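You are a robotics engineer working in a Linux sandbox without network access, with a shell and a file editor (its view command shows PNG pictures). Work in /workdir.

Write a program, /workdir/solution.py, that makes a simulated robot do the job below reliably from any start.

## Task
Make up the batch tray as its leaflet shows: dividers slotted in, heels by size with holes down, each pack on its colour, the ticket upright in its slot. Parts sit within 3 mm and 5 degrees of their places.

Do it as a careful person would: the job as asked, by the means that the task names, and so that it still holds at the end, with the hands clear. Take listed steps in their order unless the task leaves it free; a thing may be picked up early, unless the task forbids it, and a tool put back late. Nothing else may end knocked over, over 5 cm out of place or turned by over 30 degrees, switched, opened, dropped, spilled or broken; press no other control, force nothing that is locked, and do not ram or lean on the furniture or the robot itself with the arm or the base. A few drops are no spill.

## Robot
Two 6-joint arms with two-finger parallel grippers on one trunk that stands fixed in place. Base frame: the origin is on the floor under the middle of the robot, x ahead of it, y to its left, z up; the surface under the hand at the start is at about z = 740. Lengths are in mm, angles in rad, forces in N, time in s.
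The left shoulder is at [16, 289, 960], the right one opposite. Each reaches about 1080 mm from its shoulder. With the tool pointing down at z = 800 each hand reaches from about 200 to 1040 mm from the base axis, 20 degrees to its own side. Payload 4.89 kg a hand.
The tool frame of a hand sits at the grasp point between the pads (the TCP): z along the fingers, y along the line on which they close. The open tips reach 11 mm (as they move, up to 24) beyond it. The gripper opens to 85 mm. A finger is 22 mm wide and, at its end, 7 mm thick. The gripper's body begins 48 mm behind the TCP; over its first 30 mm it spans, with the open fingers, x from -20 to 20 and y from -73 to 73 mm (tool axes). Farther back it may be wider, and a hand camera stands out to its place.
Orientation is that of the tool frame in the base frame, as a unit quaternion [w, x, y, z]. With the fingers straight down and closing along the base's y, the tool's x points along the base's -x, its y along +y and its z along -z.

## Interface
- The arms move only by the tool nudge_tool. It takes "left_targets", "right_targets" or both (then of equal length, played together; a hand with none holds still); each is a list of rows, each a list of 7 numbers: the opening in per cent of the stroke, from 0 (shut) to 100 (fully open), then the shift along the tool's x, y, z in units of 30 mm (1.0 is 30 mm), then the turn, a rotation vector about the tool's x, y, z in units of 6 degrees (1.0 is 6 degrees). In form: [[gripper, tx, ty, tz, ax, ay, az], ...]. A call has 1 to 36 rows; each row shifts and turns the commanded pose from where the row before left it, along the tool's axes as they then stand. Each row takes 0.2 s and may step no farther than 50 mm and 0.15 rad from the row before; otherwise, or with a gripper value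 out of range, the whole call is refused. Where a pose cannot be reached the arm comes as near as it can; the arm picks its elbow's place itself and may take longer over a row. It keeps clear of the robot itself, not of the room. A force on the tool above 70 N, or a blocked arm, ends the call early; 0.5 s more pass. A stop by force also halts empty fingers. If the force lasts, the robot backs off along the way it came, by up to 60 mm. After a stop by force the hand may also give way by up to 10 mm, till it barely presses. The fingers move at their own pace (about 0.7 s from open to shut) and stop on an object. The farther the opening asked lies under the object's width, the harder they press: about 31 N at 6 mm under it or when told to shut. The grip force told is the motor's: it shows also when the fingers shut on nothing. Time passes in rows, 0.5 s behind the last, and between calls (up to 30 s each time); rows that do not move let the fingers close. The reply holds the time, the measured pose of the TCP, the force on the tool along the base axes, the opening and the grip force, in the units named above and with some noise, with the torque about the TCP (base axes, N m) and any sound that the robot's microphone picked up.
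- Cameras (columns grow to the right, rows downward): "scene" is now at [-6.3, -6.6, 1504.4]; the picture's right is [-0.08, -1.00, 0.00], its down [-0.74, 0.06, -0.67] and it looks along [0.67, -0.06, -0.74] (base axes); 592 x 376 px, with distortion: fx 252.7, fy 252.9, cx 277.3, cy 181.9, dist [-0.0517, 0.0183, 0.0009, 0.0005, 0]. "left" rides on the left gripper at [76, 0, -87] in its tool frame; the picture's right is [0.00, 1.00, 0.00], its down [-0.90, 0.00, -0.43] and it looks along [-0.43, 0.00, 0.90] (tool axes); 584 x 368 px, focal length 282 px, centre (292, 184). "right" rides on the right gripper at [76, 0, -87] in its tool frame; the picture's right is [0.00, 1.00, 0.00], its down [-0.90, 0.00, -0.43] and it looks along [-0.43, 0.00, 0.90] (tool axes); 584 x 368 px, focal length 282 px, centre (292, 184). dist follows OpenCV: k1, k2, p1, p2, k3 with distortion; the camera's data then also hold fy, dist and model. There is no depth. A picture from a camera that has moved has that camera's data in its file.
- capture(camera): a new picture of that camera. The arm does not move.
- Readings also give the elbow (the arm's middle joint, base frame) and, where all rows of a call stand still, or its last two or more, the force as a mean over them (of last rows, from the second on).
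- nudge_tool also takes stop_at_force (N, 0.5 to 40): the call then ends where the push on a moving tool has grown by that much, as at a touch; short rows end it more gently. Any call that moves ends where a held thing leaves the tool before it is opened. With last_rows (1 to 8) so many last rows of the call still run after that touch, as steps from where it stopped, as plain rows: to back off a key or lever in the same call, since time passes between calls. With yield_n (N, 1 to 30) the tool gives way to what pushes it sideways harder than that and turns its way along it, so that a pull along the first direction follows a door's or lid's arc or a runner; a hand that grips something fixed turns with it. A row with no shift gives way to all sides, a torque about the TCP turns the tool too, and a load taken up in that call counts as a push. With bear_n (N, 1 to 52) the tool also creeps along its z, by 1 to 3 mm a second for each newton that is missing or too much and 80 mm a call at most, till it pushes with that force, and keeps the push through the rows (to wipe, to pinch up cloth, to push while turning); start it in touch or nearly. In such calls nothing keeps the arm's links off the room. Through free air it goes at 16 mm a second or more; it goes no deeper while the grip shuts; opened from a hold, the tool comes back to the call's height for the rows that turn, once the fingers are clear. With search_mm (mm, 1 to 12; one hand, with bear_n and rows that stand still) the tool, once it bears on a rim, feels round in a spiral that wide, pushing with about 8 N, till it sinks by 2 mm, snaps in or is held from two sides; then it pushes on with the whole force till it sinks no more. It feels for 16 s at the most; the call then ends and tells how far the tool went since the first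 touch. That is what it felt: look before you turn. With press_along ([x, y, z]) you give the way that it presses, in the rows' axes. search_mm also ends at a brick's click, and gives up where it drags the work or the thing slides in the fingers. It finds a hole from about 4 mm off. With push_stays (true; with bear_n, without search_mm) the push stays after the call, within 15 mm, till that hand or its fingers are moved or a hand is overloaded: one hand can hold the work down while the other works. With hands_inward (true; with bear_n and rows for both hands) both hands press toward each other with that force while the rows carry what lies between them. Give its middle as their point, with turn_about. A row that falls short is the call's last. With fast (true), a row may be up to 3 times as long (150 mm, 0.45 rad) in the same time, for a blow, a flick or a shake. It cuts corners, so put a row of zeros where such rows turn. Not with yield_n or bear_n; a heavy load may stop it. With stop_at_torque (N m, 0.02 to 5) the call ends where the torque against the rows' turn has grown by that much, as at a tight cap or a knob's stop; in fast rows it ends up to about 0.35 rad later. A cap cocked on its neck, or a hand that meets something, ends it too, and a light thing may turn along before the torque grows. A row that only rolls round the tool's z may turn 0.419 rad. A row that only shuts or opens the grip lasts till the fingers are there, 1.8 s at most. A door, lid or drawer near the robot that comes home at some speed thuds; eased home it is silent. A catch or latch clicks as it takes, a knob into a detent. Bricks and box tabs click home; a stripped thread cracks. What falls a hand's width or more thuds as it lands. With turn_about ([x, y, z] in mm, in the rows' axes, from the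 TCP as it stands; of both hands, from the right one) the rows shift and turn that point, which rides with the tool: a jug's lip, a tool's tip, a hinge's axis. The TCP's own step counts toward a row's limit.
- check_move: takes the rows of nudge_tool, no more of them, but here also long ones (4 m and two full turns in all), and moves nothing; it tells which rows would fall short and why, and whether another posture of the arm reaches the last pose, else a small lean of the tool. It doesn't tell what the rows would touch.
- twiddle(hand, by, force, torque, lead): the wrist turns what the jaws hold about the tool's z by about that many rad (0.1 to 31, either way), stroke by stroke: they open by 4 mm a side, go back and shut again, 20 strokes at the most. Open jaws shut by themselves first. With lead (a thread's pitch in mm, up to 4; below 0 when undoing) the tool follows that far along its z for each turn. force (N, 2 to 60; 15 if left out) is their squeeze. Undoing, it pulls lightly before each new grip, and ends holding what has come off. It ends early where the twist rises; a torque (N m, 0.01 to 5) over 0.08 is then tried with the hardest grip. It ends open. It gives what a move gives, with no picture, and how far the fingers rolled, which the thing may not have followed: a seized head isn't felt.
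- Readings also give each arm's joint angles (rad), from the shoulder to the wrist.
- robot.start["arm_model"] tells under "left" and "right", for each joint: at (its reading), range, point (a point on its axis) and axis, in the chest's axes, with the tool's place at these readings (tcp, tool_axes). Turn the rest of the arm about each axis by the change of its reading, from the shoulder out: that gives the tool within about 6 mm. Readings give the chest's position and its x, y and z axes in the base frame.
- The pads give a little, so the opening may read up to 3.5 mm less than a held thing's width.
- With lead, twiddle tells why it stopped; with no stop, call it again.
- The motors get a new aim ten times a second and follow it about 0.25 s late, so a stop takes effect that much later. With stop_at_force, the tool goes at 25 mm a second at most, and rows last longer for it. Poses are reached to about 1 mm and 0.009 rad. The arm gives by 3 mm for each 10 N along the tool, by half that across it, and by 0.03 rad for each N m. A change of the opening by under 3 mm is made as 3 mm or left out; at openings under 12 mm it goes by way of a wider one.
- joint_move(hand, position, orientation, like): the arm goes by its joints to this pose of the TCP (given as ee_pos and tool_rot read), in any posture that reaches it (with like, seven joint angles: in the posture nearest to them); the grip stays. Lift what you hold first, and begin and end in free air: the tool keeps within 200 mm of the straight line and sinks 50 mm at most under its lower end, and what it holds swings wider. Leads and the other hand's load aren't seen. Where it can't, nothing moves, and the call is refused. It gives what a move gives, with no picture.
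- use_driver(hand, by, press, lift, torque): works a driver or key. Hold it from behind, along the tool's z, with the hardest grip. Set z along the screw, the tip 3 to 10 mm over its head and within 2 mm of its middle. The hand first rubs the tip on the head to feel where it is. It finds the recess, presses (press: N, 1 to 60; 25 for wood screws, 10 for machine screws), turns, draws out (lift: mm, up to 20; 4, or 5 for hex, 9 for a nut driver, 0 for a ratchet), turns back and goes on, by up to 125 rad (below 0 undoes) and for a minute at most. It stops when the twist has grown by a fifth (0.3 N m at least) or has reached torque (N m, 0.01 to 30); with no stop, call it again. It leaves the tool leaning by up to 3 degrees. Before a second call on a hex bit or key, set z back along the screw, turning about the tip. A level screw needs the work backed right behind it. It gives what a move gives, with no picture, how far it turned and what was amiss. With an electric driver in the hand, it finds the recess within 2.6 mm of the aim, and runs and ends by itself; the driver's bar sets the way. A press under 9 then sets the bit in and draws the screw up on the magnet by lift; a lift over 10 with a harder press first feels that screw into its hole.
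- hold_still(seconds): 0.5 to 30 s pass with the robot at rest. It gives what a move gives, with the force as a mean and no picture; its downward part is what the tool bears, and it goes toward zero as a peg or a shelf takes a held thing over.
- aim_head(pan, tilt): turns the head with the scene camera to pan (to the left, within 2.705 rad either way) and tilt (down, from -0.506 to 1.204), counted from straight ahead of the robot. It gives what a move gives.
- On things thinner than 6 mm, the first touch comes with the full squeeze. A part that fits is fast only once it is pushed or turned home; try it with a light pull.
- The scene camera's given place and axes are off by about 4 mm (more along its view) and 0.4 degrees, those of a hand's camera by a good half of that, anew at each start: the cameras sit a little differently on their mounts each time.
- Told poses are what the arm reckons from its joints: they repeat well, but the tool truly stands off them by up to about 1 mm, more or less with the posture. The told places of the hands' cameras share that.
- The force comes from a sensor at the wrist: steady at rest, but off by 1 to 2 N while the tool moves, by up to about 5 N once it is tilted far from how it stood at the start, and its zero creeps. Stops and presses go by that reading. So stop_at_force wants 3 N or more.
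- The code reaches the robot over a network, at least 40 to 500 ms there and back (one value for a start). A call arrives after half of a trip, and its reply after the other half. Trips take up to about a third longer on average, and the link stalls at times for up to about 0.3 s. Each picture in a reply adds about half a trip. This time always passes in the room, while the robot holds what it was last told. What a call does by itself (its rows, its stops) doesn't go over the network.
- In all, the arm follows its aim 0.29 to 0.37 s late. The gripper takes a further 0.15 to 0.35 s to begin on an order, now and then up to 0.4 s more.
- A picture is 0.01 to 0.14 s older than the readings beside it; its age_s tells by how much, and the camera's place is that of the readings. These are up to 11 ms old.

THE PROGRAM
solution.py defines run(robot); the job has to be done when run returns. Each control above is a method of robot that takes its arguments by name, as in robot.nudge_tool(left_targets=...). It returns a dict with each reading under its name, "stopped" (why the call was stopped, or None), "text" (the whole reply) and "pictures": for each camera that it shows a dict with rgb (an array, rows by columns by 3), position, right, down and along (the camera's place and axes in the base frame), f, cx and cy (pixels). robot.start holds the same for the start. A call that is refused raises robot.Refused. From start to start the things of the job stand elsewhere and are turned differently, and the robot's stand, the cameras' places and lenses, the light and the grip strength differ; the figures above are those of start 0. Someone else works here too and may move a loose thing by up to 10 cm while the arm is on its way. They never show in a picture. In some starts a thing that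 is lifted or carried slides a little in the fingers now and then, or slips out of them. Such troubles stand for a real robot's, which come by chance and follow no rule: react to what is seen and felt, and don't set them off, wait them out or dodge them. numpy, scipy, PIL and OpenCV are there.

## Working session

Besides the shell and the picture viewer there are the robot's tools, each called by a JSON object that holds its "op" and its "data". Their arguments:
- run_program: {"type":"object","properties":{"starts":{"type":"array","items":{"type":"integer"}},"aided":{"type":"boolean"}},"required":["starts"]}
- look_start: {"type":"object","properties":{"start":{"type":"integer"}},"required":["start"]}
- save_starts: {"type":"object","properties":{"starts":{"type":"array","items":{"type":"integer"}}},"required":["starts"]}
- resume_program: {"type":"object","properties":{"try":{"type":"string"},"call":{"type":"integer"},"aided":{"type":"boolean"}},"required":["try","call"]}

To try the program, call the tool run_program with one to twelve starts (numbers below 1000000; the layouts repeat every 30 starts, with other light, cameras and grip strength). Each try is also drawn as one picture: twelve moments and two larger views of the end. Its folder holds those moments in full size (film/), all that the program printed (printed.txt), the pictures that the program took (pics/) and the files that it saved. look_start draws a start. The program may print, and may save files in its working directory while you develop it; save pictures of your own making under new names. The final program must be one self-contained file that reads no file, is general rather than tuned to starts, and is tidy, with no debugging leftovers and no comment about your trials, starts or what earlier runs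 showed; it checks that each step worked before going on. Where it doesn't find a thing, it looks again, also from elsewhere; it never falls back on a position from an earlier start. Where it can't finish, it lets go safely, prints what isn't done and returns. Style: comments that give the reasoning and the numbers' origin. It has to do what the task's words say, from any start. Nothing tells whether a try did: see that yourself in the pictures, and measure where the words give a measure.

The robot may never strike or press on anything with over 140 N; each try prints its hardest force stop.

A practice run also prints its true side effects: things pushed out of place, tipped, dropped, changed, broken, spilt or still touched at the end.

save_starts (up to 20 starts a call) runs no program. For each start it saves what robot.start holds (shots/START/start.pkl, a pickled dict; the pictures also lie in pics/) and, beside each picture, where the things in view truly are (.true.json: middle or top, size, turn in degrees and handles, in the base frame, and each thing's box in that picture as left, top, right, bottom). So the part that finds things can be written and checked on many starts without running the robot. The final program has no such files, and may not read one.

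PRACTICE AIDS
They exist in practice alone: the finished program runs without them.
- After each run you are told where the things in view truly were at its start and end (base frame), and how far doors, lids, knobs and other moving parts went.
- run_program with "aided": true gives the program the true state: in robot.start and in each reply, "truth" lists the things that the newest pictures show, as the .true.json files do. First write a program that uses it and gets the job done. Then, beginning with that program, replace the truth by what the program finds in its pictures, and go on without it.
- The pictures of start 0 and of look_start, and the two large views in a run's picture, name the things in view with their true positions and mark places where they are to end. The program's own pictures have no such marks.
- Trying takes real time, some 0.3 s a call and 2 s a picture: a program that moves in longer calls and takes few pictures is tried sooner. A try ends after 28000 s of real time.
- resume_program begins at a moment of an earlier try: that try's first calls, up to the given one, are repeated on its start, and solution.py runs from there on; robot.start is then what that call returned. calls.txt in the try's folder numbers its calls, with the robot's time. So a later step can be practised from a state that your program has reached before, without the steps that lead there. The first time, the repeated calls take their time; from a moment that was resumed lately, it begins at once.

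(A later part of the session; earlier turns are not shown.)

```bash
cd /workdir && ls && cat build.sh && wc -l src/* && cat src/1_head.py src/2_shapes.py
```

```text
__pycache__
ba.py
build.sh
dev
heel_print.pickle
m2.py
m3.py
m4.py
m5.py
meas.py
montage.py
pics
runs
shapes.pickle
shots
show.py
solution.py
src
start0
t1.py
t2.py
t3.py
t4.py
t5.py
t6.py
truth.py
v
#!/bin/bash
# dev build by default; "final" strips the development lines
cd /workdir
if [ "$1" = final ]; then cat src/[1-9]*.py | grep -v '#DEV$' > solution.py; else cat src/[1-9]*.py dev/log.py > solution.py; fi
python3 -m py_compile solution.py && wc -l solution.py
   72 src/1_head.py
  227 src/2_shapes.py
  251 src/3_vision.py
  138 src/4_arms.py
  160 src/5_plan.py
  339 src/6_job.py
 1187 total
"""Make up the batch tray: dividers, heels, packs and ticket, in the leaflet's order.

Every thing is found by fitting a model of its edges to pictures of the hand cameras. Each part
is looked at right before it is taken, measured again in the fingers right before it is put in,
and checked once more where it lies. Lengths are in mm, angles in rad, forces in N; a pose is a
4 x 4 matrix in the base frame.
"""
import collections
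import functools
import itertools

import cv2
import numpy as np
from scipy import ndimage
from scipy.spatial.transform import Rotation

DEG = np.pi / 180
HANDS = ("left", "right")
SIDE = {"left": 1, "right": -1}
OTHER = {"left": "right", "right": "left"}


# ------------------------------------------------------------------------------------ poses

def frame(position=(0, 0, 0), turn=(0, 0, 0)):
    pose = np.eye(4)
    pose[:3, :3] = cv2.Rodrigues(np.array(turn, float))[0]
    pose[:3, 3] = position
    return pose


def flat(x, y, z, yaw=0.0):
    return frame((x, y, z), (0, 0, yaw))


def pitched(angle):
    return frame(turn=(0, angle, 0))


def raised(pose, height):
    return frame((0, 0, height)) @ pose


def inverse(pose):
    return np.linalg.inv(pose)


def apply(pose, points):
    return np.asarray(points, float) @ pose[:3, :3].T + pose[:3, 3]


def offset(a, b):
    """Shift and rotation vector that lead from pose a to pose b, in a's axes."""
    step = inverse(a) @ b
    return np.r_[step[:3, 3], Rotation.from_matrix(step[:3, :3]).as_rotvec()]


def distance(a, b):
    return np.linalg.norm(a[:2, 3] - b[:2, 3])


def yaw_of(pose):
    return np.arctan2(pose[1, 0], pose[0, 0])


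def wrap(angle):
    return (angle + np.pi) % (2 * np.pi) - np.pi


def corners(xs, ys, zs):
    return np.array(list(itertools.product(xs, ys, zs)), float)


# ----------------------------------------------------------------------------------- shapes
# All sizes were measured on close pictures of the parts. The tray's frame lies on the bench under
# the middle of its inside: x along its length toward the packs, y toward the ticket's slot.
# A part's frame lies in the middle of its underside and is parallel to the tray's once it is in.

BENCH = 740.0                   # height of the bench top
FLOOR, RIM = 6.0, 28.0          # the tray's floor and the top of its walls, over the bench
INSIDE = (160.0, 117.0)         # half length and half width between the walls
WALL = 8.0
ROWS = {"large": 78.0, "medium": 0.0, "small": -78.0, "red": 78.0, "white": 0.0, "grey": -78.0}
HEEL_COLUMNS = (-119.0, -37.0)
PACK_COLUMN = 82.0
LONG_SLOTS, SHORT_SLOTS = (39.0, -39.0), (-78.0, 4.0)   # the long dividers are notched at SHORT_SLOTS
TICKET_SLOT = (82.0, 132.0)

DIVIDER_LENGTH = {"long": 318.8, "short": 232.8}
DIVIDER_THICKNESS, DIVIDER_HEIGHT = 4.0, 22.0
TICKET_SIZE = (66.0, 2.0, 55.0)
TICKET_IN_STAND, TICKET_IN_SLOT = 8.0, 6.0      # heights of its lower edge over the bench
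RACK = (("short", -45.0), ("short", -15.0), ("long", 15.0), ("long", 45.0))     # across the rack
HEEL_SIZE = {"large": (60.0, 51.0, 17.2), "medium": (53.0, 45.0, 14.9), "small": (46.0, 39.0, 12.3)}
HEEL_SLOPE = 0.158              # the top rises toward the round back; the third size is its middle
HEEL_WIDEST = 0.103             # so many lengths behind the middle
PACK_HEIGHT = 21.5
# The top cover is 0.85 mm larger all round than the printed patch, and lies a little askew on its stack.
TOP_COVER = {"red": (1.0, 0.2, 0.35 * DEG), "white": (-0.3, -1.0, 0.55 * DEG), "grey": (1.1, 0.6, -1.5 * DEG)}

# Right halves of the coloured patches, from the hollow side to the bulging side.
PACK_HALF = {
    "red": [(0, -12.1), (8, -12.5), (19.4, -14.2), (51.3, -22.6), (57, -23.5), (59.2, -22.8),
            (63, -19.1), (68.3, -15.5), (70.5, -12), (71.5, -7.5), (70.3, -3.9), (66.7, -0.9),
            (55, 6.7), (38.5, 15.4), (30.5, 18.6), (20.5, 21.7), (8, 23.7), (0, 24.2)],
    "white": [(0, -12.2), (6, -12.3), (15.4, -13.7), (27.8, -16.7), (49, -23), (53.3, -23.5),
              (54.8, -22.9), (58, -18.6), (64, -15.1), (66.3, -10.5), (67, -5), (62.9, -1.1), (55, 4.8),
              (45.3, 10.8), (36.3, 15.5), (28.1, 18.9), (19.1, 21.9), (9.4, 23.7), (0, 24.1)],
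    "grey": [(0, -12.2), (5.3, -12.3), (15.9, -14.1), (44.8, -22.8), (48.7, -23.1), (52.7, -18.6),
             (58.9, -15.3), (61.3, -11), (62.1, -5.5), (58.6, -1.6), (50.8, 4.6), (42.9, 10),
             (30.6, 16.8), (17.5, 21.4), (9.6, 23.1), (0, 23.7)],
}

# The letters printed in the heels' cells, clockwise, so that the bright floor is on the left.
LETTER = {
    "large": [(8.8, -11.2), (-7.8, -11.2), (-7.8, 11.3), (-3.5, 11.3), (-3.5, -7.5), (8.8, -7.5)],
    "medium": [(-9.7, -9.1), (-9.7, 9.5), (-4.5, 9.5), (-0.1, -4), (4.3, 9.5), (9.4, 9.5), (9.4, -9.1),
               (6.2, -9.1), (6.2, 4.8), (1.2, -9.1), (-1.2, -9.1), (-6.5, 4.8), (-6.5, -9.1)],
    "small": [(-6.3, -10.2), (-9, -7.8), (-9.7, -5.4), (-6, -4.8), (-3.3, -7.6), (0.9, -8.1),
              (3.9, -7.3), (5.2, -4.6), (2.9, -2.1), (-4.2, -0.3), (-7.5, 1.5), (-8.9, 4.7),
              (-8.2, 8.5), (-5.5, 10.7), (-1.9, 11.6), (3.7, 11.3), (6.4, 10.2), (8.3, 6.8),
              (4.9, 5.9), (2.6, 8.2), (-1.2, 8.7), (-3.8, 7.8), (-4.8, 5.4), (-2.9, 3.2), (4.4, 1.4),
              (7.7, -0.3), (9.4, -4.5), (8.6, -7.9), (6, -10.2), (2.9, -11.2), (-2.8, -11.2)],
}

# What an edge looks like: brighter on its left, an outline that may step either way, or a thin
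# dark line. ABSENT marks where a BRIGHT_LEFT edge must not go on: in a notch or past an end.
BRIGHT_LEFT, OUTLINE, LINE, ABSENT = range(4)


def heel_outline(size):
    """Anticlockwise: a flat front, nearly straight flanks and half an ellipse for the back."""
    length, width, _ = HEEL_SIZE[size]
    arc = np.linspace(-np.pi / 2, np.pi / 2, 25)
    back = np.c_[length * (HEEL_WIDEST + (0.5 - HEEL_WIDEST) * np.cos(arc)), width / 2 * np.sin(arc)]
    return np.r_[[(-length / 2, -0.465 * width)], back, [(-length / 2, 0.465 * width)]]


def pack_outline(colour):
    half = np.array(PACK_HALF[colour], float)
    return np.r_[half, half[-2:0:-1] * (-1, 1)]


def grown(outline, margin):
    side = np.roll(outline, -1, 0) - outline
    after = side[:, ::-1] * (1, -1) / np.linalg.norm(side, axis=1)[:, None]
    before = np.roll(after, 1, 0)
    return outline + margin * (before + after) / (1 + np.sum(before * after, 1))[:, None]


def rectangle(half_x, half_y):
    return np.array([(-half_x, -half_y), (half_x, -half_y), (half_x, half_y), (-half_x, half_y)])


def at_height(outline, z):
    outline = np.asarray(outline, float)
    return np.c_[outline, np.broadcast_to(z, len(outline))]


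class Model:
    """Points along a thing's edges, and boxes of its own that can hide them, in its frame."""

    def __init__(self):
        self.points, self.tangents = np.zeros((0, 3)), np.zeros((0, 3))
        self.kinds = np.zeros(0, int)
        self.boxes = []

    def trace(self, path, kind, spacing=2.0, closed=True):
        path = np.array(path, float)
        if closed:
            path = np.r_[path, path[:1]]
        steps = np.diff(path, axis=0)
        lengths = np.linalg.norm(steps, axis=1)
        starts = np.r_[0, np.cumsum(lengths)]
        count = max(1, round(starts[-1] / spacing))
        along = (np.arange(count) + 0.5) * starts[-1] / count
        piece = np.searchsorted(starts, along) - 1
        tangents = steps[piece] / lengths[piece, None]
        self.points = np.r_[self.points, path[piece] + tangents * (along - starts[piece])[:, None]]
        self.tangents = np.r_[self.tangents, tangents]
        self.kinds = np.r_[self.kinds, np.full(count, kind)]
        return self

    def join(self, other, pose):
        self.points = np.r_[self.points, apply(pose, other.points)]
        self.tangents = np.r_[self.tangents, other.tangents @ pose[:3, :3].T]
        self.kinds = np.r_[self.kinds, other.kinds]
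        return self

    def block(self, points, margin):
        """Hide what lies behind the box round these points. Edges on its top stay in view."""
        self.boxes.append((points.min(0) - (margin, margin, -0.05), points.max(0) + (margin, margin, -0.05)))
        return self

    def in_sight(self, eye):
        clear = np.ones(len(self.points), bool)
        ray = eye - self.points + 1e-9
        for low, high in self.boxes:
            a, b = (low - self.points) / ray, (high - self.points) / ray
            enter, leave = np.minimum(a, b).max(1), np.maximum(a, b).min(1)
            # A box behind the point does not hide it, but the point is then no part of an outline.
            clear &= (enter > leave) | ((leave < 0) & (self.kinds != OUTLINE))
        return clear


def trace_bar(model, pose, start, end, kind, spacing=3.0):
    """Both edges of a divider's bright top, from start to end along it."""
    for way in (1, -1):
        edge = [(x, -way * DIVIDER_THICKNESS / 2, DIVIDER_HEIGHT) for x in (start, end)[::way]]
        model.trace(apply(pose, edge), kind, spacing, closed=False)


def trace_plate(model, length, thickness, height, with_top):
    """The outline of an upright plate, as seen from either side."""
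    x = length / 2
    for y in (-thickness / 2, thickness / 2):
        model.trace([(-x, y, height), (-x, y, 0), (x, y, 0), (x, y, height)], OUTLINE, closed=with_top)
    return model.block(corners((-x, x), (-thickness / 2, thickness / 2), (0, height)), -0.05)


class Kind:
    """A kind of part: its footprint and height, its edges where it lies and its edges in the hand."""

    def __init__(self, name, family, outline, height, model, held_model=None, rest=0.0):
        self.name, self.family, self.outline, self.height = name, family, outline, height
        self.model, self.held_model = model, held_model or model
        self.rest = rest        # height of its underside over the bench before it is taken
        self.body = np.r_[at_height(outline, 0), at_height(outline, height)]

    def __str__(self):
        return f"{self.name} {self.family}".strip()


def divider_kind(name):
    half = DIVIDER_LENGTH[name] / 2
    notches = [x + side for x in SHORT_SLOTS for side in (-4.3, 4.3)] if name == "long" else []
    stops = [-half] + notches + [half]
    top, side = Model(), Model()
    for model in (top, side):
        for start, end in zip(stops[::2], stops[1::2]):
            trace_bar(model, frame(), start, end, BRIGHT_LEFT)
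        for start, end in zip(notches[::2], notches[1::2]):
            trace_bar(model, frame(), start + 1.5, end - 1.5, ABSENT, 1.0)
        for way in (1, -1):
            model.trace([(way * half, way * y, DIVIDER_HEIGHT) for y in (-1.2, 1.2)], BRIGHT_LEFT, 0.4, False)
    trace_bar(top, frame(), half + 4, half + 40, ABSENT)
    trace_bar(top, frame(), -half - 40, -half - 4, ABSENT)
    trace_plate(side, 2 * half, DIVIDER_THICKNESS, DIVIDER_HEIGHT, with_top=False)
    return Kind(name, "divider", rectangle(half, DIVIDER_THICKNESS / 2), DIVIDER_HEIGHT, top, side, rest=6.0)


def heel_kind(size):
    outline = heel_outline(size)
    top = at_height(outline, HEEL_SIZE[size][2] + HEEL_SLOPE * outline[:, 0])
    return Kind(size, "heel", outline, top[:, 2].max(), Model().trace(top, BRIGHT_LEFT))


def pack_kind(colour):
    outline = grown(pack_outline(colour), 0.85)
    x, y, yaw = TOP_COVER[colour]
    top = apply(flat(x, y, 0, yaw), at_height(outline, PACK_HEIGHT))
    return Kind(colour, "pack", outline, PACK_HEIGHT, Model().trace(top, BRIGHT_LEFT))


def ticket_kind():
    length, thickness, height = TICKET_SIZE
    standing = trace_plate(Model(), *TICKET_SIZE, with_top=True)
    for x in (-length / 2, length / 2):     # all that shows of its ends from straight above
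        standing.trace([(x, -0.5, height), (x, 0.5, height)], OUTLINE, 0.2, closed=False)
    standing.block(corners((-20, 20), (-6, 6), (-TICKET_IN_STAND, 6)), 1.5)     # the stand's jaws
    return Kind("", "ticket", rectangle(length / 2, thickness / 2), height, standing,
                trace_plate(Model(), *TICKET_SIZE, with_top=True), rest=TICKET_IN_STAND)


DIVIDERS = {name: divider_kind(name) for name in DIVIDER_LENGTH}
HEELS = [heel_kind(size) for size in HEEL_SIZE]
PACKS = [pack_kind(colour) for colour in PACK_HALF]
TICKET = ticket_kind()


def tray_model(contents=()):
    """The prints on the tray's floor and the tops of its dividers; contents are (kind, pose in the tray)."""
    model, z = Model(), FLOOR + 0.3
    for size, x in itertools.product(HEEL_SIZE, HEEL_COLUMNS):
        model.trace(at_height(heel_outline(size) + (x, ROWS[size]), z), LINE, 4)
        model.trace(at_height(np.add(LETTER[size], (x, ROWS[size])), z), BRIGHT_LEFT, 3)
    for colour in PACK_HALF:
        model.trace(at_height(pack_outline(colour) + (PACK_COLUMN + 0.2, ROWS[colour]), z), OUTLINE, 4)
    x, y = INSIDE
    for way in (1, -1):
        model.block(corners((way * x, way * (x + WALL)), (-y, y), (FLOOR, RIM)), 1.5)
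        model.block(corners((-x, x), (way * y, way * (y + WALL)), (FLOOR, RIM)), 1.5)
    for kind, pose in contents:
        model.block(apply(pose, kind.body), 1.5)
        if kind.family == "divider":
            half = DIVIDER_LENGTH[kind.name] / 2 - 8        # short of the ribs
            trace_bar(model, pose, -half, half, BRIGHT_LEFT, 6.0)
    return model
```

```bash
cd /workdir && cat src/3_vision.py
```

```text
# ----------------------------------------------------------------------------------- vision

def tip_reach(opening):
    """How far the finger tips stand beyond the TCP: they swing on 57.5 mm links."""
    return np.sqrt(57.5 ** 2 - (opening / 2 - 5.5) ** 2) - 33.0


def finger_bodies(opening):
    """Convex pieces of both fingers in the tool frame: pad, its backing and the linkage."""
    y, tip = opening / 2, tip_reach(opening)
    finger = [corners((-11, 11), (y, y + 7), (tip - 38, tip)),
              corners((-8, 8), (y + 7, y + 13.5), (tip - 42, tip - 6)),
              np.r_[corners((-15, 15), (y, y + 33), (tip - 41,)), corners((-20, 20), (7, 70), (-72,))]]
    return finger + [piece * (1, -1, 1) for piece in finger]


HAND_BODIES = [np.r_[corners((-20, 20), (-20, 20), (-48,)), corners((-56, 42), (-72, 72), (-80, -95)),
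                     corners((-56, 56), (-56, 56), (-300,))],
               corners((40, 100), (-24, 24), (-80, -130))]


class View:
    """A hand camera's picture, with its place and the parts of it that hands and loads hide."""

    def __init__(self, hand, picture, mount):
        axes = np.column_stack([picture["right"], picture["down"], picture["along"]])
        self.told = frame(picture["position"], Rotation.from_matrix(axes).as_rotvec())
        self.hand, self.mount = hand, mount
        self.f = picture["f"]
        # The given centre counts from the picture's corner, the arrays from the first pixel's middle.
        self.centre = np.array([picture["cx"], picture["cy"]]) - 0.5
        self.image = cv2.GaussianBlur(np.asarray(picture["rgb"], np.float32), (0, 0), 0.6)
        self.free = np.zeros(self.image.shape[:2], np.uint8)
        self.free[3:-3, 3:-3] = 1
        # Most of a picture is plain, so the median step between pixels tells the grain.
        self.grain = 1.0 + 2.0 * np.median(np.abs(self.image[:, 2:] - self.image[:, :-2]))

    @property
    def pose(self):
        return self.told @ frame(self.mount[:3], self.mount[3:])

    def project(self, points):
        local = apply(inverse(self.pose), points)
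        return local[..., :2] / np.maximum(local[..., 2:], 5.0) * self.f + self.centre, local

    def hide(self, points, margin=3):
        pixels, local = self.project(points)
        if local[:, 2].max() > 20:
            hull = cv2.convexHull(np.round(pixels).astype(np.int32))
            cv2.fillConvexPoly(self.free, hull, 0)
            cv2.polylines(self.free, [hull], True, 0, 2 * margin)

    def sample(self, pixels, source=None):
        pixels = pixels.astype(np.float32)
        return cv2.remap(self.image if source is None else source, pixels[..., 0], pixels[..., 1],
                         cv2.INTER_LINEAR)

    def shows(self, points):
        return self.sample(self.project(points)[0][None], self.free)[0] > 0

    def colours(self, points):
        pixels = self.project(points)[0][None]
        return self.sample(pixels)[0][self.sample(pixels, self.free)[0] > 0]

    def plan(self, grid):
        """The picture redrawn on a level grid of points, and where that is not hidden."""
        pixels, local = self.project(grid)
        cell = np.linalg.norm(grid[0, 1] - grid[0, 0]) * self.f / max(np.median(local[..., 2]), 50)
        smooth = cv2.GaussianBlur(self.image, (0, 0), max(0.3, 0.4 * cell))
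        return self.sample(pixels, smooth), self.sample(pixels, self.free) > 0


class Match:
    """Where a model's visible edges show in a picture, looking up to reach mm to either side.

    Per point: off, how far beside it the edge lies (px); clear, how plain that edge is (0 to 1);
    scale, the size of a millimetre (px); by_pose and by_mount, how the point moves across its edge
    with the thing's pose and with the camera's.
    """

    def __init__(self, view, model, pose, reach):
        points = apply(pose, model.points)
        pixels, local = view.project(points)
        tangent = view.project(points + model.tangents @ pose[:3, :3].T)[0] - pixels
        scale = view.f / np.maximum(local[:, 2], 5.0)
        length = np.linalg.norm(tangent, axis=1)
        self.seen = seen = (view.shows(points) & (length > 0.25 * scale)
                            & model.in_sight(apply(inverse(pose), view.pose[:3, 3])))
        self.reach, self.scale, self.kinds = reach, scale[seen], model.kinds[seen]
        local, tangent = local[seen], tangent[seen] / length[seen, None]
        normal = tangent[:, ::-1] * (1, -1)
        self.off = self.clear = np.zeros(0)
        if seen.any():
            self.off, self.clear = self.search(view, pixels[seen], tangent, normal)
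        in_camera = np.c_[normal, -np.sum(normal * local[:, :2], 1) / local[:, 2]] * self.scale[:, None]
        in_thing = in_camera @ view.pose[:3, :3].T @ pose[:3, :3]
        self.by_pose = np.c_[in_thing, np.cross(model.points[seen], in_thing)]
        self.by_mount = -np.c_[in_camera, np.cross(local, in_camera)]

    def search(self, view, pixels, tangent, normal):
        span = max(2.5, self.reach * np.median(self.scale))
        steps = np.arange(-np.ceil(2 * span) - 3, np.ceil(2 * span) + 4) / 2     # half pixels
        across = pixels[:, None] + normal[:, None] * steps[:, None]
        profile = sum(view.sample(across + k * tangent[:, None]) for k in (-1, 0, 1)) / 3
        # The colour that shows a step best counts: where red and green are burnt out, blue may not be.
        rise = profile[:, 5:-1] - profile[:, 1:-5]
        dip = (profile[:, 6:] + profile[:, :-6] - 2 * profile[:, 3:-3]).mean(2)
        kinds, steps = self.kinds[:, None], steps[3:-3]
        response = np.select([kinds == LINE, kinds == OUTLINE], [dip, np.abs(rise).max(2)], rise.max(2))

        middle = response[:, 1:-1]
        peak = (middle >= response[:, :-2]) & (middle > response[:, 2:])
        peak &= view.sample(across[:, 4:-4], view.free) > 0
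        merit = np.sqrt(np.maximum(middle, 0)) * peak * np.exp(-0.5 * (steps[1:-1] / span) ** 2)
        row, best = np.arange(len(merit)), merit.argmax(1) + 1
        before, top, after = (response[row, best + k] for k in (-1, 0, 1))
        off = steps[best] + 0.25 * (before - after) / np.minimum(before - 2 * top + after, -1e-6)
        found = merit.max(1) > 0
        return off * found, found * top ** 2 / (top ** 2 + (1.5 * view.grain) ** 2)

    def weights(self):
        """For least squares: a plain edge is good to half a pixel, and far ones are likely strays."""
        width = np.maximum(0.6, 0.5 * self.reach * self.scale)
        return (self.kinds != ABSENT) * self.clear / (1 + (self.off / width) ** 2) ** 2 / 0.5 ** 2


def agreement(views, model, pose, least=0.3):
    """The share of the visible edges that lie within 0.8 mm or 0.8 px; 0 if too few are in view."""
    hits, count, seen = 0.0, 0, False
    for view in views:
        match = Match(view, model, pose, 2.5)
        hit = match.clear * (np.abs(match.off) < 0.8 * np.maximum(1, match.scale))
        hits += np.sum(np.where(match.kinds == ABSENT, -2, 1) * hit)
        count += np.sum(match.kinds != ABSENT)
        seen |= match.seen
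    return float(hits / count) if np.mean(seen) >= least and count else 0.0


def gauss_newton(terms, spread, state):
    """One step for unknowns now at state, each expected within its spread of zero (0 holds it fast)."""
    matrix, pull = np.eye(len(spread)), -state / np.where(spread > 0, spread, np.inf)
    for match, slope in terms:
        slope, weights = slope * spread, match.weights()
        matrix += slope.T @ (slope * weights[:, None])
        pull += slope.T @ (weights * match.off)
    return np.linalg.solve(matrix, pull) * spread


LYING = np.array([30, 30, 0, 0, 0, 0.5])        # a thing on the bench can only shift and turn


def fit(views, model, pose, spread=LYING, reaches=(5, 3, 2, 1, 1), least=0.3):
    """Move a model onto its edges in the pictures. Returns the agreement and the pose."""
    moved = np.zeros(6)
    for reach in reaches:
        matches = [Match(view, model, pose, reach) for view in views]
        step = gauss_newton([(match, match.by_pose) for match in matches], np.array(spread, float), moved)
        pose, moved = pose @ frame(step[:3], step[3:]), moved + step
    return agreement(views, model, pose, least), pose


def best_fit(views, model, poses, **options):
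    return max((fit(views, model, pose, **options) for pose in poses), key=lambda result: result[0],
               default=(0.0, None))


def calibrate(views, model, pose):
    """Correct both cameras' mounts on pictures of one thing from many sides. Returns its pose.

    The task gives a mount as off by some 2 mm, more along its view, and 0.25 degrees. The arm's own
    error, about 0.4 mm, differs with the posture, so each picture gets a small correction of its own.
    """
    mount, arm = (2, 2, 3.5, 0.005, 0.005, 0.005), (0.4, 0.4, 0.4, 0.0007, 0.0007, 0.0007)
    spread = np.concatenate([LYING, mount, mount] + [arm] * len(views))
    state = np.zeros((3 + len(views), 6))
    for reach in (8, 6, 4, 3, 2, 1, 1, 1):
        terms = []
        for index, view in enumerate(views):
            rows = [1 + HANDS.index(view.hand), 3 + index]
            view.mount = state[rows].sum(0)
            match = Match(view, model, pose, reach)
            slope = np.zeros((len(match.off),) + state.shape)
            slope[:, 0], slope[:, rows] = match.by_pose, match.by_mount[:, None]
            terms.append((match, slope.reshape(-1, state.size)))
        step = gauss_newton(terms, spread, state.ravel()).reshape(-1, 6)
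        pose, state = pose @ frame(step[0, :3], step[0, 3:]), state + step
    return pose, dict(zip(HANDS, state[1:3]))


def level_grid(centre, half, cell, z):
    xs, ys = (np.arange(c - h, c + h + cell / 2, cell) for c, h in zip(centre, np.broadcast_to(half, 2)))
    return np.stack(np.broadcast_arrays(xs[None], ys[:, None], float(z)), -1)


def edge_field(views, grid):
    """Direction of the edges on a level, as a doubled angle so that bright and dark sides count alike."""
    field, count = np.zeros(grid.shape[:2] + (2,), np.float32), np.zeros(grid.shape[:2], np.float32)
    for view in views:
        image, free = view.plan(grid)
        free = ndimage.binary_erosion(free)
        gx, gy = cv2.Sobel(image, -1, 1, 0) / 4, cv2.Sobel(image, -1, 0, 1) / 4
        energy = (gx * gx + gy * gy).sum(2) + 3 * (2.5 * view.grain) ** 2
        field += np.stack([(gx * gx - gy * gy).sum(2), 2 * (gx * gy).sum(2)], -1) * (free / energy)[..., None]
        count += free
    return cv2.GaussianBlur(field / np.maximum(count, 1)[..., None], (0, 0), 0.7)


def sweep(views, model, z, centre, half, yaws, cell=2.0, count=5):
    """The likeliest poses of a thing that lies at height z, within half of centre, best first."""
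    border = int(np.linalg.norm(model.points[:, :2], axis=1).max() / cell) + 2
    heights = model.points[:, 2]
    # A model has edges on its top and, in the case of the tray, on a floor far below it.
    levels = [level for level in (heights > heights.max() - 15, heights <= heights.max() - 15) if level.any()]
    grids = [level_grid(centre, np.add(half, border * cell), cell, z + heights[k].mean()) for k in levels]
    fields = [edge_field(views, grid) for grid in grids]
    best, best_yaw = -np.inf, 0.0
    for yaw in yaws:
        turn, score = flat(0, 0, 0, yaw), 0.0
        for level, field in zip(levels, fields):
            column, row = (np.round(apply(turn, model.points[level])[:, :2] / cell).astype(int) + border).T
            tx, ty = apply(turn, model.tangents[level])[:, :2].T
            stencil = np.zeros((2 * border + 1, 2 * border + 1, 2), np.float32)
            sign = np.where(model.kinds[level] == ABSENT, -1, 1)[:, None]
            np.add.at(stencil, (row, column), sign * np.c_[ty * ty - tx * tx, -2 * tx * ty])
            score = score + cv2.matchTemplate(field, stencil, cv2.TM_CCORR)
        best_yaw = np.where(score > best, yaw, best_yaw)
        best = np.maximum(score, best)
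    rows, columns = np.nonzero(best == ndimage.maximum_filter(best, int(14 / cell) | 1))
    order = np.argsort(-best[rows, columns])[:count]
    return [flat(*grids[0][r + border, c + border, :2], z, best_yaw[r, c])
            for r, c in zip(rows[order], columns[order])]


def yellow_spots(view, z):
    """Where yellow patches no larger than the ticket lie, if their middles are at height z."""
    red, green, blue = np.moveaxis(view.image + 5, 2, 0)
    # Against the bench, which fills most of a picture and so tells the camera's colour cast.
    yellow = green / blue / np.median((green / blue)[view.free > 0])
    spots = []
    for level in (1.4, 1.7, 2.0):
        patch = (yellow > level) & (green > 0.75 * red) & (view.free > 0)
        _, _, boxes, middles = cv2.connectedComponentsWithStats(patch.astype(np.uint8))
        for (_, _, width, height, area), middle in zip(boxes[1:], middles[1:]):
            ray = view.pose[:3, :3] @ np.r_[(middle - view.centre) / view.f, 1]
            depth = (z - view.pose[2, 3]) / min(ray[2], -1e-3)
            pixel = depth / view.f
            if 25 < max(width, height) * pixel < 110 and area * pixel ** 2 > 250:
                spots.append(view.pose[:3, 3] + depth * ray)
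    return spots
```

```bash
cd /workdir && cat src/4_arms.py src/5_plan.py
```

```text
# ------------------------------------------------------------------------------------- arms

STROKE = 85.0
DOWN = frame(turn=(0, np.pi, 0))        # fingers down, the camera toward -x
CAMERA_IN_TOOL = np.array([76.0, 0.0, -87.9])
CAMERA_TILT = 25.5 * DEG
# From robot.start["arm_model"]: where each arm's first axis stands, its two long links, how far the
# wrist lies to the side of them and ahead of them, and the length from the wrist to the TCP.
ARM_BASE = (60.0, 420.0, 960.0)
UPPER_ARM, FOREARM = 425.0, 392.0
WRIST_ASIDE, WRIST_AHEAD, TOOL_LENGTH = 134.0, 100.0, 242.0
ROLL_LIMIT = 3.054


class Trouble(Exception):
    """A step did not work."""


class Posture:
    """How an arm stands, elbow up, with its tool at a pose."""

    def __init__(self, hand, pose):
        base, axis = np.multiply(ARM_BASE, (1, SIDE[hand], 1)), pose[:3, 2]
        wrist = pose[:3, 3] - TOOL_LENGTH * axis
        self.radius = np.linalg.norm((wrist - base)[:2])
        self.heading = (np.arctan2(*(wrist - base)[1::-1])
                        + SIDE[hand] * np.arcsin(min(1.0, WRIST_ASIDE / self.radius)))
        aside = np.array([-np.sin(self.heading), np.cos(self.heading), 0])
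        ahead = np.cross(axis, aside)
        ahead /= np.linalg.norm(ahead)
        knuckle = wrist - WRIST_AHEAD * ahead
        forearm_end = knuckle + SIDE[hand] * WRIST_ASIDE * aside
        self.stretch = np.linalg.norm(forearm_end - base)
        self.roll = np.arctan2(np.cross(ahead, pose[:3, 0]) @ axis, -ahead @ pose[:3, 0])
        line = (forearm_end - base) / self.stretch
        along = (UPPER_ARM ** 2 - FOREARM ** 2 + self.stretch ** 2) / (2 * self.stretch)
        elbow = base + along * line + np.sqrt(max(0, UPPER_ARM ** 2 - along ** 2)) * np.cross(line, aside)
        hand_points = apply(pose, [(0, 0, 0), (0, 0, -80), (0, 0, -160), CAMERA_IN_TOOL])
        self.skeleton = np.r_[hand_points, [wrist, knuckle], np.linspace(forearm_end, elbow, 5)]

    def possible(self, spare=0.0):
        """With a little in hand at full stretch and at the wrist's stop, and not folded onto itself."""
        return (self.stretch < UPPER_ARM + FOREARM - 6 - spare and abs(self.roll) < ROLL_LIMIT - 0.06
                and self.radius > 280)


def lean_and_yaw(pose):
    """A tool's turn as a yaw about the vertical, followed by a lean about a level axis."""
    axis = np.cross((0, 0, -1), pose[:3, 2])
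    sine = np.linalg.norm(axis)
    lean = axis * np.arctan2(sine, -pose[2, 2]) / max(sine, 1e-9)
    return lean, yaw_of(frame(turn=-lean) @ pose @ DOWN)


def path(hand, start, goal, step, turn):
    """Poses along the straight line to goal. The yaw goes the way round that the wrist allows."""
    (lean0, yaw0), (lean1, yaw1) = lean_and_yaw(start), lean_and_yaw(goal)
    a, b = Posture(hand, start), Posture(hand, goal)
    swing = b.roll - a.roll + b.heading - a.heading
    swing += wrap(yaw1 - yaw0 - swing)
    shift = goal[:3, 3] - start[:3, 3]
    count = int(max(np.linalg.norm(shift) / step, (abs(swing) + np.linalg.norm(lean1 - lean0)) / turn)) + 1
    return [frame(start[:3, 3] + t * shift, lean0 + t * (lean1 - lean0)) @ flat(0, 0, 0, yaw0 + t * swing) @ DOWN
            for t in np.arange(1, count + 1) / count]


def camera_at(position, yaw, pitch):
    """The tool pose that puts the hand camera there, looking pitch ahead of straight down."""
    return flat(*position, yaw) @ pitched(CAMERA_TILT - pitch) @ DOWN @ frame(-CAMERA_IN_TOOL)


def camera_on(target, reach, yaw, slant):
    """Look at target from reach away, slant off the vertical. It shows above the fingers in the picture."""
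    ray = np.array([np.sin(slant) * np.cos(yaw), np.sin(slant) * np.sin(yaw), -np.cos(slant)])
    return camera_at(target - reach * ray, yaw, slant + 10 * DEG)


class Arms:
    """Moves the hands to poses in the base frame and takes their pictures."""

    def __init__(self, robot):
        self.robot, self.reading = robot, robot.start
        self.aim = {hand: self.pose(hand) for hand in HANDS}    # where nudge_tool's next rows start from
        self.opening = {hand: STROKE for hand in HANDS}
        self.mount = {hand: np.zeros(6) for hand in HANDS}

    def pose(self, hand):
        w, x, y, z = self.reading[f"{hand}_tool_rot"]
        return frame(self.reading[f"{hand}_ee_pos"], Rotation.from_quat([x, y, z, w]).as_rotvec())

    def width(self, hand):
        return self.reading[f"{hand}_gripper_width"]

    def play(self, poses, **options):
        """Run each hand through its list of poses. Returns why that was stopped, if it was."""
        count = max(map(len, poses.values()))
        rows = {}
        for hand, way in poses.items():
            way = [self.aim[hand]] + way + way[-1:] * (count - len(way))
            steps = [offset(a, b) / np.repeat([30, 6 * DEG], 3) for a, b in zip(way, way[1:])]
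            rows[hand] = [[100 * self.opening[hand] / STROKE] + step.tolist() for step in steps]
        for first in range(0, count, 36):
            self.reading = self.robot.nudge_tool(
                **{f"{hand}_targets": rows[hand][first:first + 36] for hand in rows}, **options)
            if self.reading["stopped"]:
                break
        for hand, way in poses.items():
            # A pose is reached to about a millimetre, so a reading only pulls the reckoned aim part of
            # the way. After a stop, or where the arm fell short, the reading is all there is.
            miss = offset(way[-1], self.pose(hand))
            lost = self.reading["stopped"] or np.linalg.norm(miss[:3]) > 4 or np.linalg.norm(miss[3:]) > 2 * DEG
            miss *= 1.0 if lost else 0.0 if options else 0.3
            self.aim[hand] = way[-1] @ frame(miss[:3], miss[3:])
        return self.reading["stopped"]

    def move(self, hand, *goals, step=45.0, turn=0.14, **options):
        way = []
        for goal in goals:
            way += path(hand, way[-1] if way else self.aim[hand], goal, step, turn)
        return self.play({hand: way}, **options)

    def move_both(self, goals):
        return self.play({hand: path(hand, self.aim[hand], goal, 45.0, 0.14) for hand, goal in goals.items()})

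    def grip(self, hand, opening):
        """Set the fingers and wait for them. Returns the opening that they reached."""
        self.opening[hand] = float(np.clip(opening, 0, STROKE))
        self.play({hand: [self.aim[hand]] * 3})
        return self.width(hand)

    def view(self, hand):
        view = View(hand, self.robot.capture(camera=hand)["pictures"][hand], self.mount[hand])
        for other in HANDS:
            for body in finger_bodies(self.width(other)) + (HAND_BODIES if other != hand else []):
                view.hide(apply(self.pose(other), body))
        return view


# --------------------------------------------------------------------------------- planning

HOVER = 75.0        # from this far over its grasp a part lies in the middle of the hand's picture
CLEAR = 12.0        # a carried part passes this far over whatever is in its way
RELEASE = 3.5       # the fingers open this much beyond a part's width to let it go
MOST_FALL = 9.0     # where the fingers do not fit beside a part, it may be let go this far up


class Relief:
    """The heights of the known things over the bench, on a 1 mm grid."""

    ORIGIN, SIZE = np.array([200.0, -800.0]), (1600, 1100)

    def __init__(self):
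        self.heights = np.zeros(self.SIZE, np.uint8)

    def add(self, pose, outline, height):
        """An upright thing, with a millimetre round it for the error of sight and hand."""
        points = apply(pose, at_height(grown(outline, 0.5), height))     # filling adds the other half
        layer = np.zeros(self.SIZE, np.uint8)
        cv2.fillPoly(layer, [np.round((points[:, :2] - self.ORIGIN) * 16).astype(np.int32)],
                     int(round(points[:, 2].max() - BENCH)), shift=4)
        np.maximum(self.heights, layer, out=self.heights)

    def lift_needed(self, pose, points):
        """How far the points would have to rise to be clear of everything."""
        points = apply(pose, points)
        cells = np.clip(np.round(points[:, 1::-1] - self.ORIGIN[::-1]).astype(int), 0, np.subtract(self.SIZE, 1))
        return float(np.max(BENCH + self.heights[cells[:, 0], cells[:, 1]] - points[:, 2]))


@functools.cache
def hand_points(opening):
    """Points all over the fingers, the gripper and its camera."""
    return np.concatenate([np.linspace(a, b, 12) for body in finger_bodies(opening) + HAND_BODIES
                           for a, b in itertools.combinations(body, 2)])


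def tool_at(tips, yaw, width, lean=0.0, roll=0.0):
    """The tool's pose with the middle between its finger tips at that point."""
    return flat(*tips, yaw) @ frame(turn=(roll, 0, 0)) @ pitched(lean) @ DOWN @ frame((0, 0, -tip_reach(width)))


# take and hold are the tool's pose in the part's frame before and after the fingers shut; gap is the
# least room between the open fingers and the part.
Grasp = collections.namedtuple("Grasp", "price take hold width gap")


def grip_spots(kind):
    """Where a part can be gripped: x, y, the direction of the pads, width, top, depth and price."""
    if kind.family == "heel":
        length, width, height = HEEL_SIZE[kind.name]
        x = HEEL_WIDEST * length - 2        # the straight flanks lie in front of the widest place
        # A heel is widest at its top, so 7 mm of it are enough, and the fingers stay out of its cell.
        return [(x, 0, 0, width, height + HEEL_SLOPE * x, 7, 0),
                (0, 0, np.pi / 2, length, height - HEEL_SLOPE * length / 2, 5, 8)]
    if kind.family == "pack":
        (_, near), (_, far) = kind.outline[np.abs(kind.outline[:, 0]) < 0.5]
        # The pad bridges the hollow side, which makes the pack half a millimetre wider.
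        return [(0, (near + far) / 2 - 0.25, 0, far - near + 0.5, PACK_HEIGHT, 9, 0)]
    if kind.family == "divider":
        beside_notch = -12 if kind.name == "long" else 0
        return [(beside_notch, 0, 0, DIVIDER_THICKNESS, DIVIDER_HEIGHT, 15, 0)]
    return [(x, 0, 0, TICKET_SIZE[1], TICKET_SIZE[2], 16, abs(x) / 5) for x in (0, -18, 18)]


@functools.cache
def grasps(kind):
    """The ways to take a part, the plainest first.

    A lean about the line on which the fingers close gains reach and leaves the pads upright. A roll
    across it is for what cannot be reached otherwise: one finger then stands higher than the other.
    """
    found = []
    rolls = [0] if kind.family == "divider" else range(-20, 21, 4)
    for spot, flip, lean, roll in itertools.product(grip_spots(kind), (0, np.pi), range(-42, 43, 7), rolls):
        x, y, yaw, width, top, depth, price = spot
        price += abs(lean) / 3 + abs(roll) * 2
        lean, roll = lean * DEG, roll * DEG
        step = width / 2 * np.sin(abs(roll))
        z = max(top - depth - step, 1 + 11 * np.sin(abs(lean)) + step + 7 * np.sin(abs(roll)))
        if kind is TICKET:
            # The pads tip the ticket to their own slant, over the edge of its stand's 30 mm foot.
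            hold = tool_at((x, y, z), yaw + flip, width, lean)
            edge = frame((0, -15 * np.sign(roll), -kind.rest))
            take = edge @ frame(turn=(roll, 0, 0)) @ inverse(edge) @ hold
            found.append(Grasp(price, take, hold, width, 8 + (top + kind.rest) * np.sin(abs(roll))))
        elif z + step < top - 3.5:
            hold = tool_at((x, y, z), yaw + flip, width, lean, roll)
            found.append(Grasp(price, hold, hold, width, 3 + step))
    return sorted(found, key=lambda grasp: grasp.price)


def hovering(tool):
    """Straight back along the fingers, which costs no reach when they lean outward."""
    return tool @ frame((0, 0, -HOVER))


def opening_for(grasp, tool, relief):
    """The widest opening, up to 6 mm a side more than needed, with which the hand touches nothing."""
    for spare in (6, 4, 2, 0):
        opening = round(min(STROKE, grasp.width + 2 * (grasp.gap + spare)))
        if relief.lift_needed(tool, hand_points(opening)) <= 0.5:
            return opening
    return None


def fall_height(grasp, tool, relief):
    return max(0.0, relief.lift_needed(tool, hand_points(round(grasp.width + RELEASE))))


Plan = collections.namedtuple("Plan", "price hand grasp goal")


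def plan_move(kind, pose, goals, relief, shunned=()):
    """The cheapest way for one hand to take a part from pose to one of goals, or None."""
    best = None
    for grasp, hand in itertools.product(grasps(kind), HANDS):
        if best and grasp.price >= best.price:
            break
        tool = pose @ grasp.take
        start = Posture(hand, tool)
        if (not start.possible() or not Posture(hand, hovering(tool)).possible()
                or any(hand == plan.hand and grasp is plan.grasp for plan in shunned)
                or opening_for(grasp, tool, relief) is None):
            continue
        for rank, goal in enumerate(goals):
            tool = goal @ grasp.hold
            end = Posture(hand, raised(tool, RIM + CLEAR))
            # The part may shift in the fingers, and the hand must be able to make up for that.
            if not end.possible(spare=4) or not Posture(hand, tool).possible(spare=4):
                continue
            fall = 0.0 if kind.family in ("divider", "ticket") else fall_height(grasp, tool, relief)
            # Short reaches and a wrist far from its stops leave room for corrections.
            price = (grasp.price + fall + 5 * rank + (start.stretch + end.stretch) / 300
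                     + (abs(start.roll) + abs(end.roll)) / 2)
            if fall <= MOST_FALL and (not best or price < best.price):
                best = Plan(price, hand, grasp, goal)
    return best


def gap_between(a, b):
    return np.linalg.norm(a.skeleton[:, None] - b.skeleton[None], axis=2).min()


def plan_watch(hand, start, target, holder):
    """A pose from which hand sees an upright plate at target from the side, clear of the holder's arm."""
    best = (np.inf, None)
    for side, swing, slant, reach in itertools.product((1, -1), range(-45, 46, 15), (50, 42), (330, 400, 470)):
        yaw = yaw_of(target) + side * np.pi / 2 + swing * DEG
        pose = camera_on(target[:3, 3], reach, yaw, slant * DEG)
        # Not from behind, where the leaflet stands.
        if np.cos(yaw) > -0.3 and Posture(hand, pose).possible(spare=10):
            gap = min(gap_between(Posture(hand, step), holder) for step in path(hand, start, pose, 80, 0.5))
            price = abs(swing) + (50 - slant) + reach / 7 + 3 * max(0, 200 - gap)
            if price < best[0] and gap > 150:
                best = (price, pose)
    return best[1]
```

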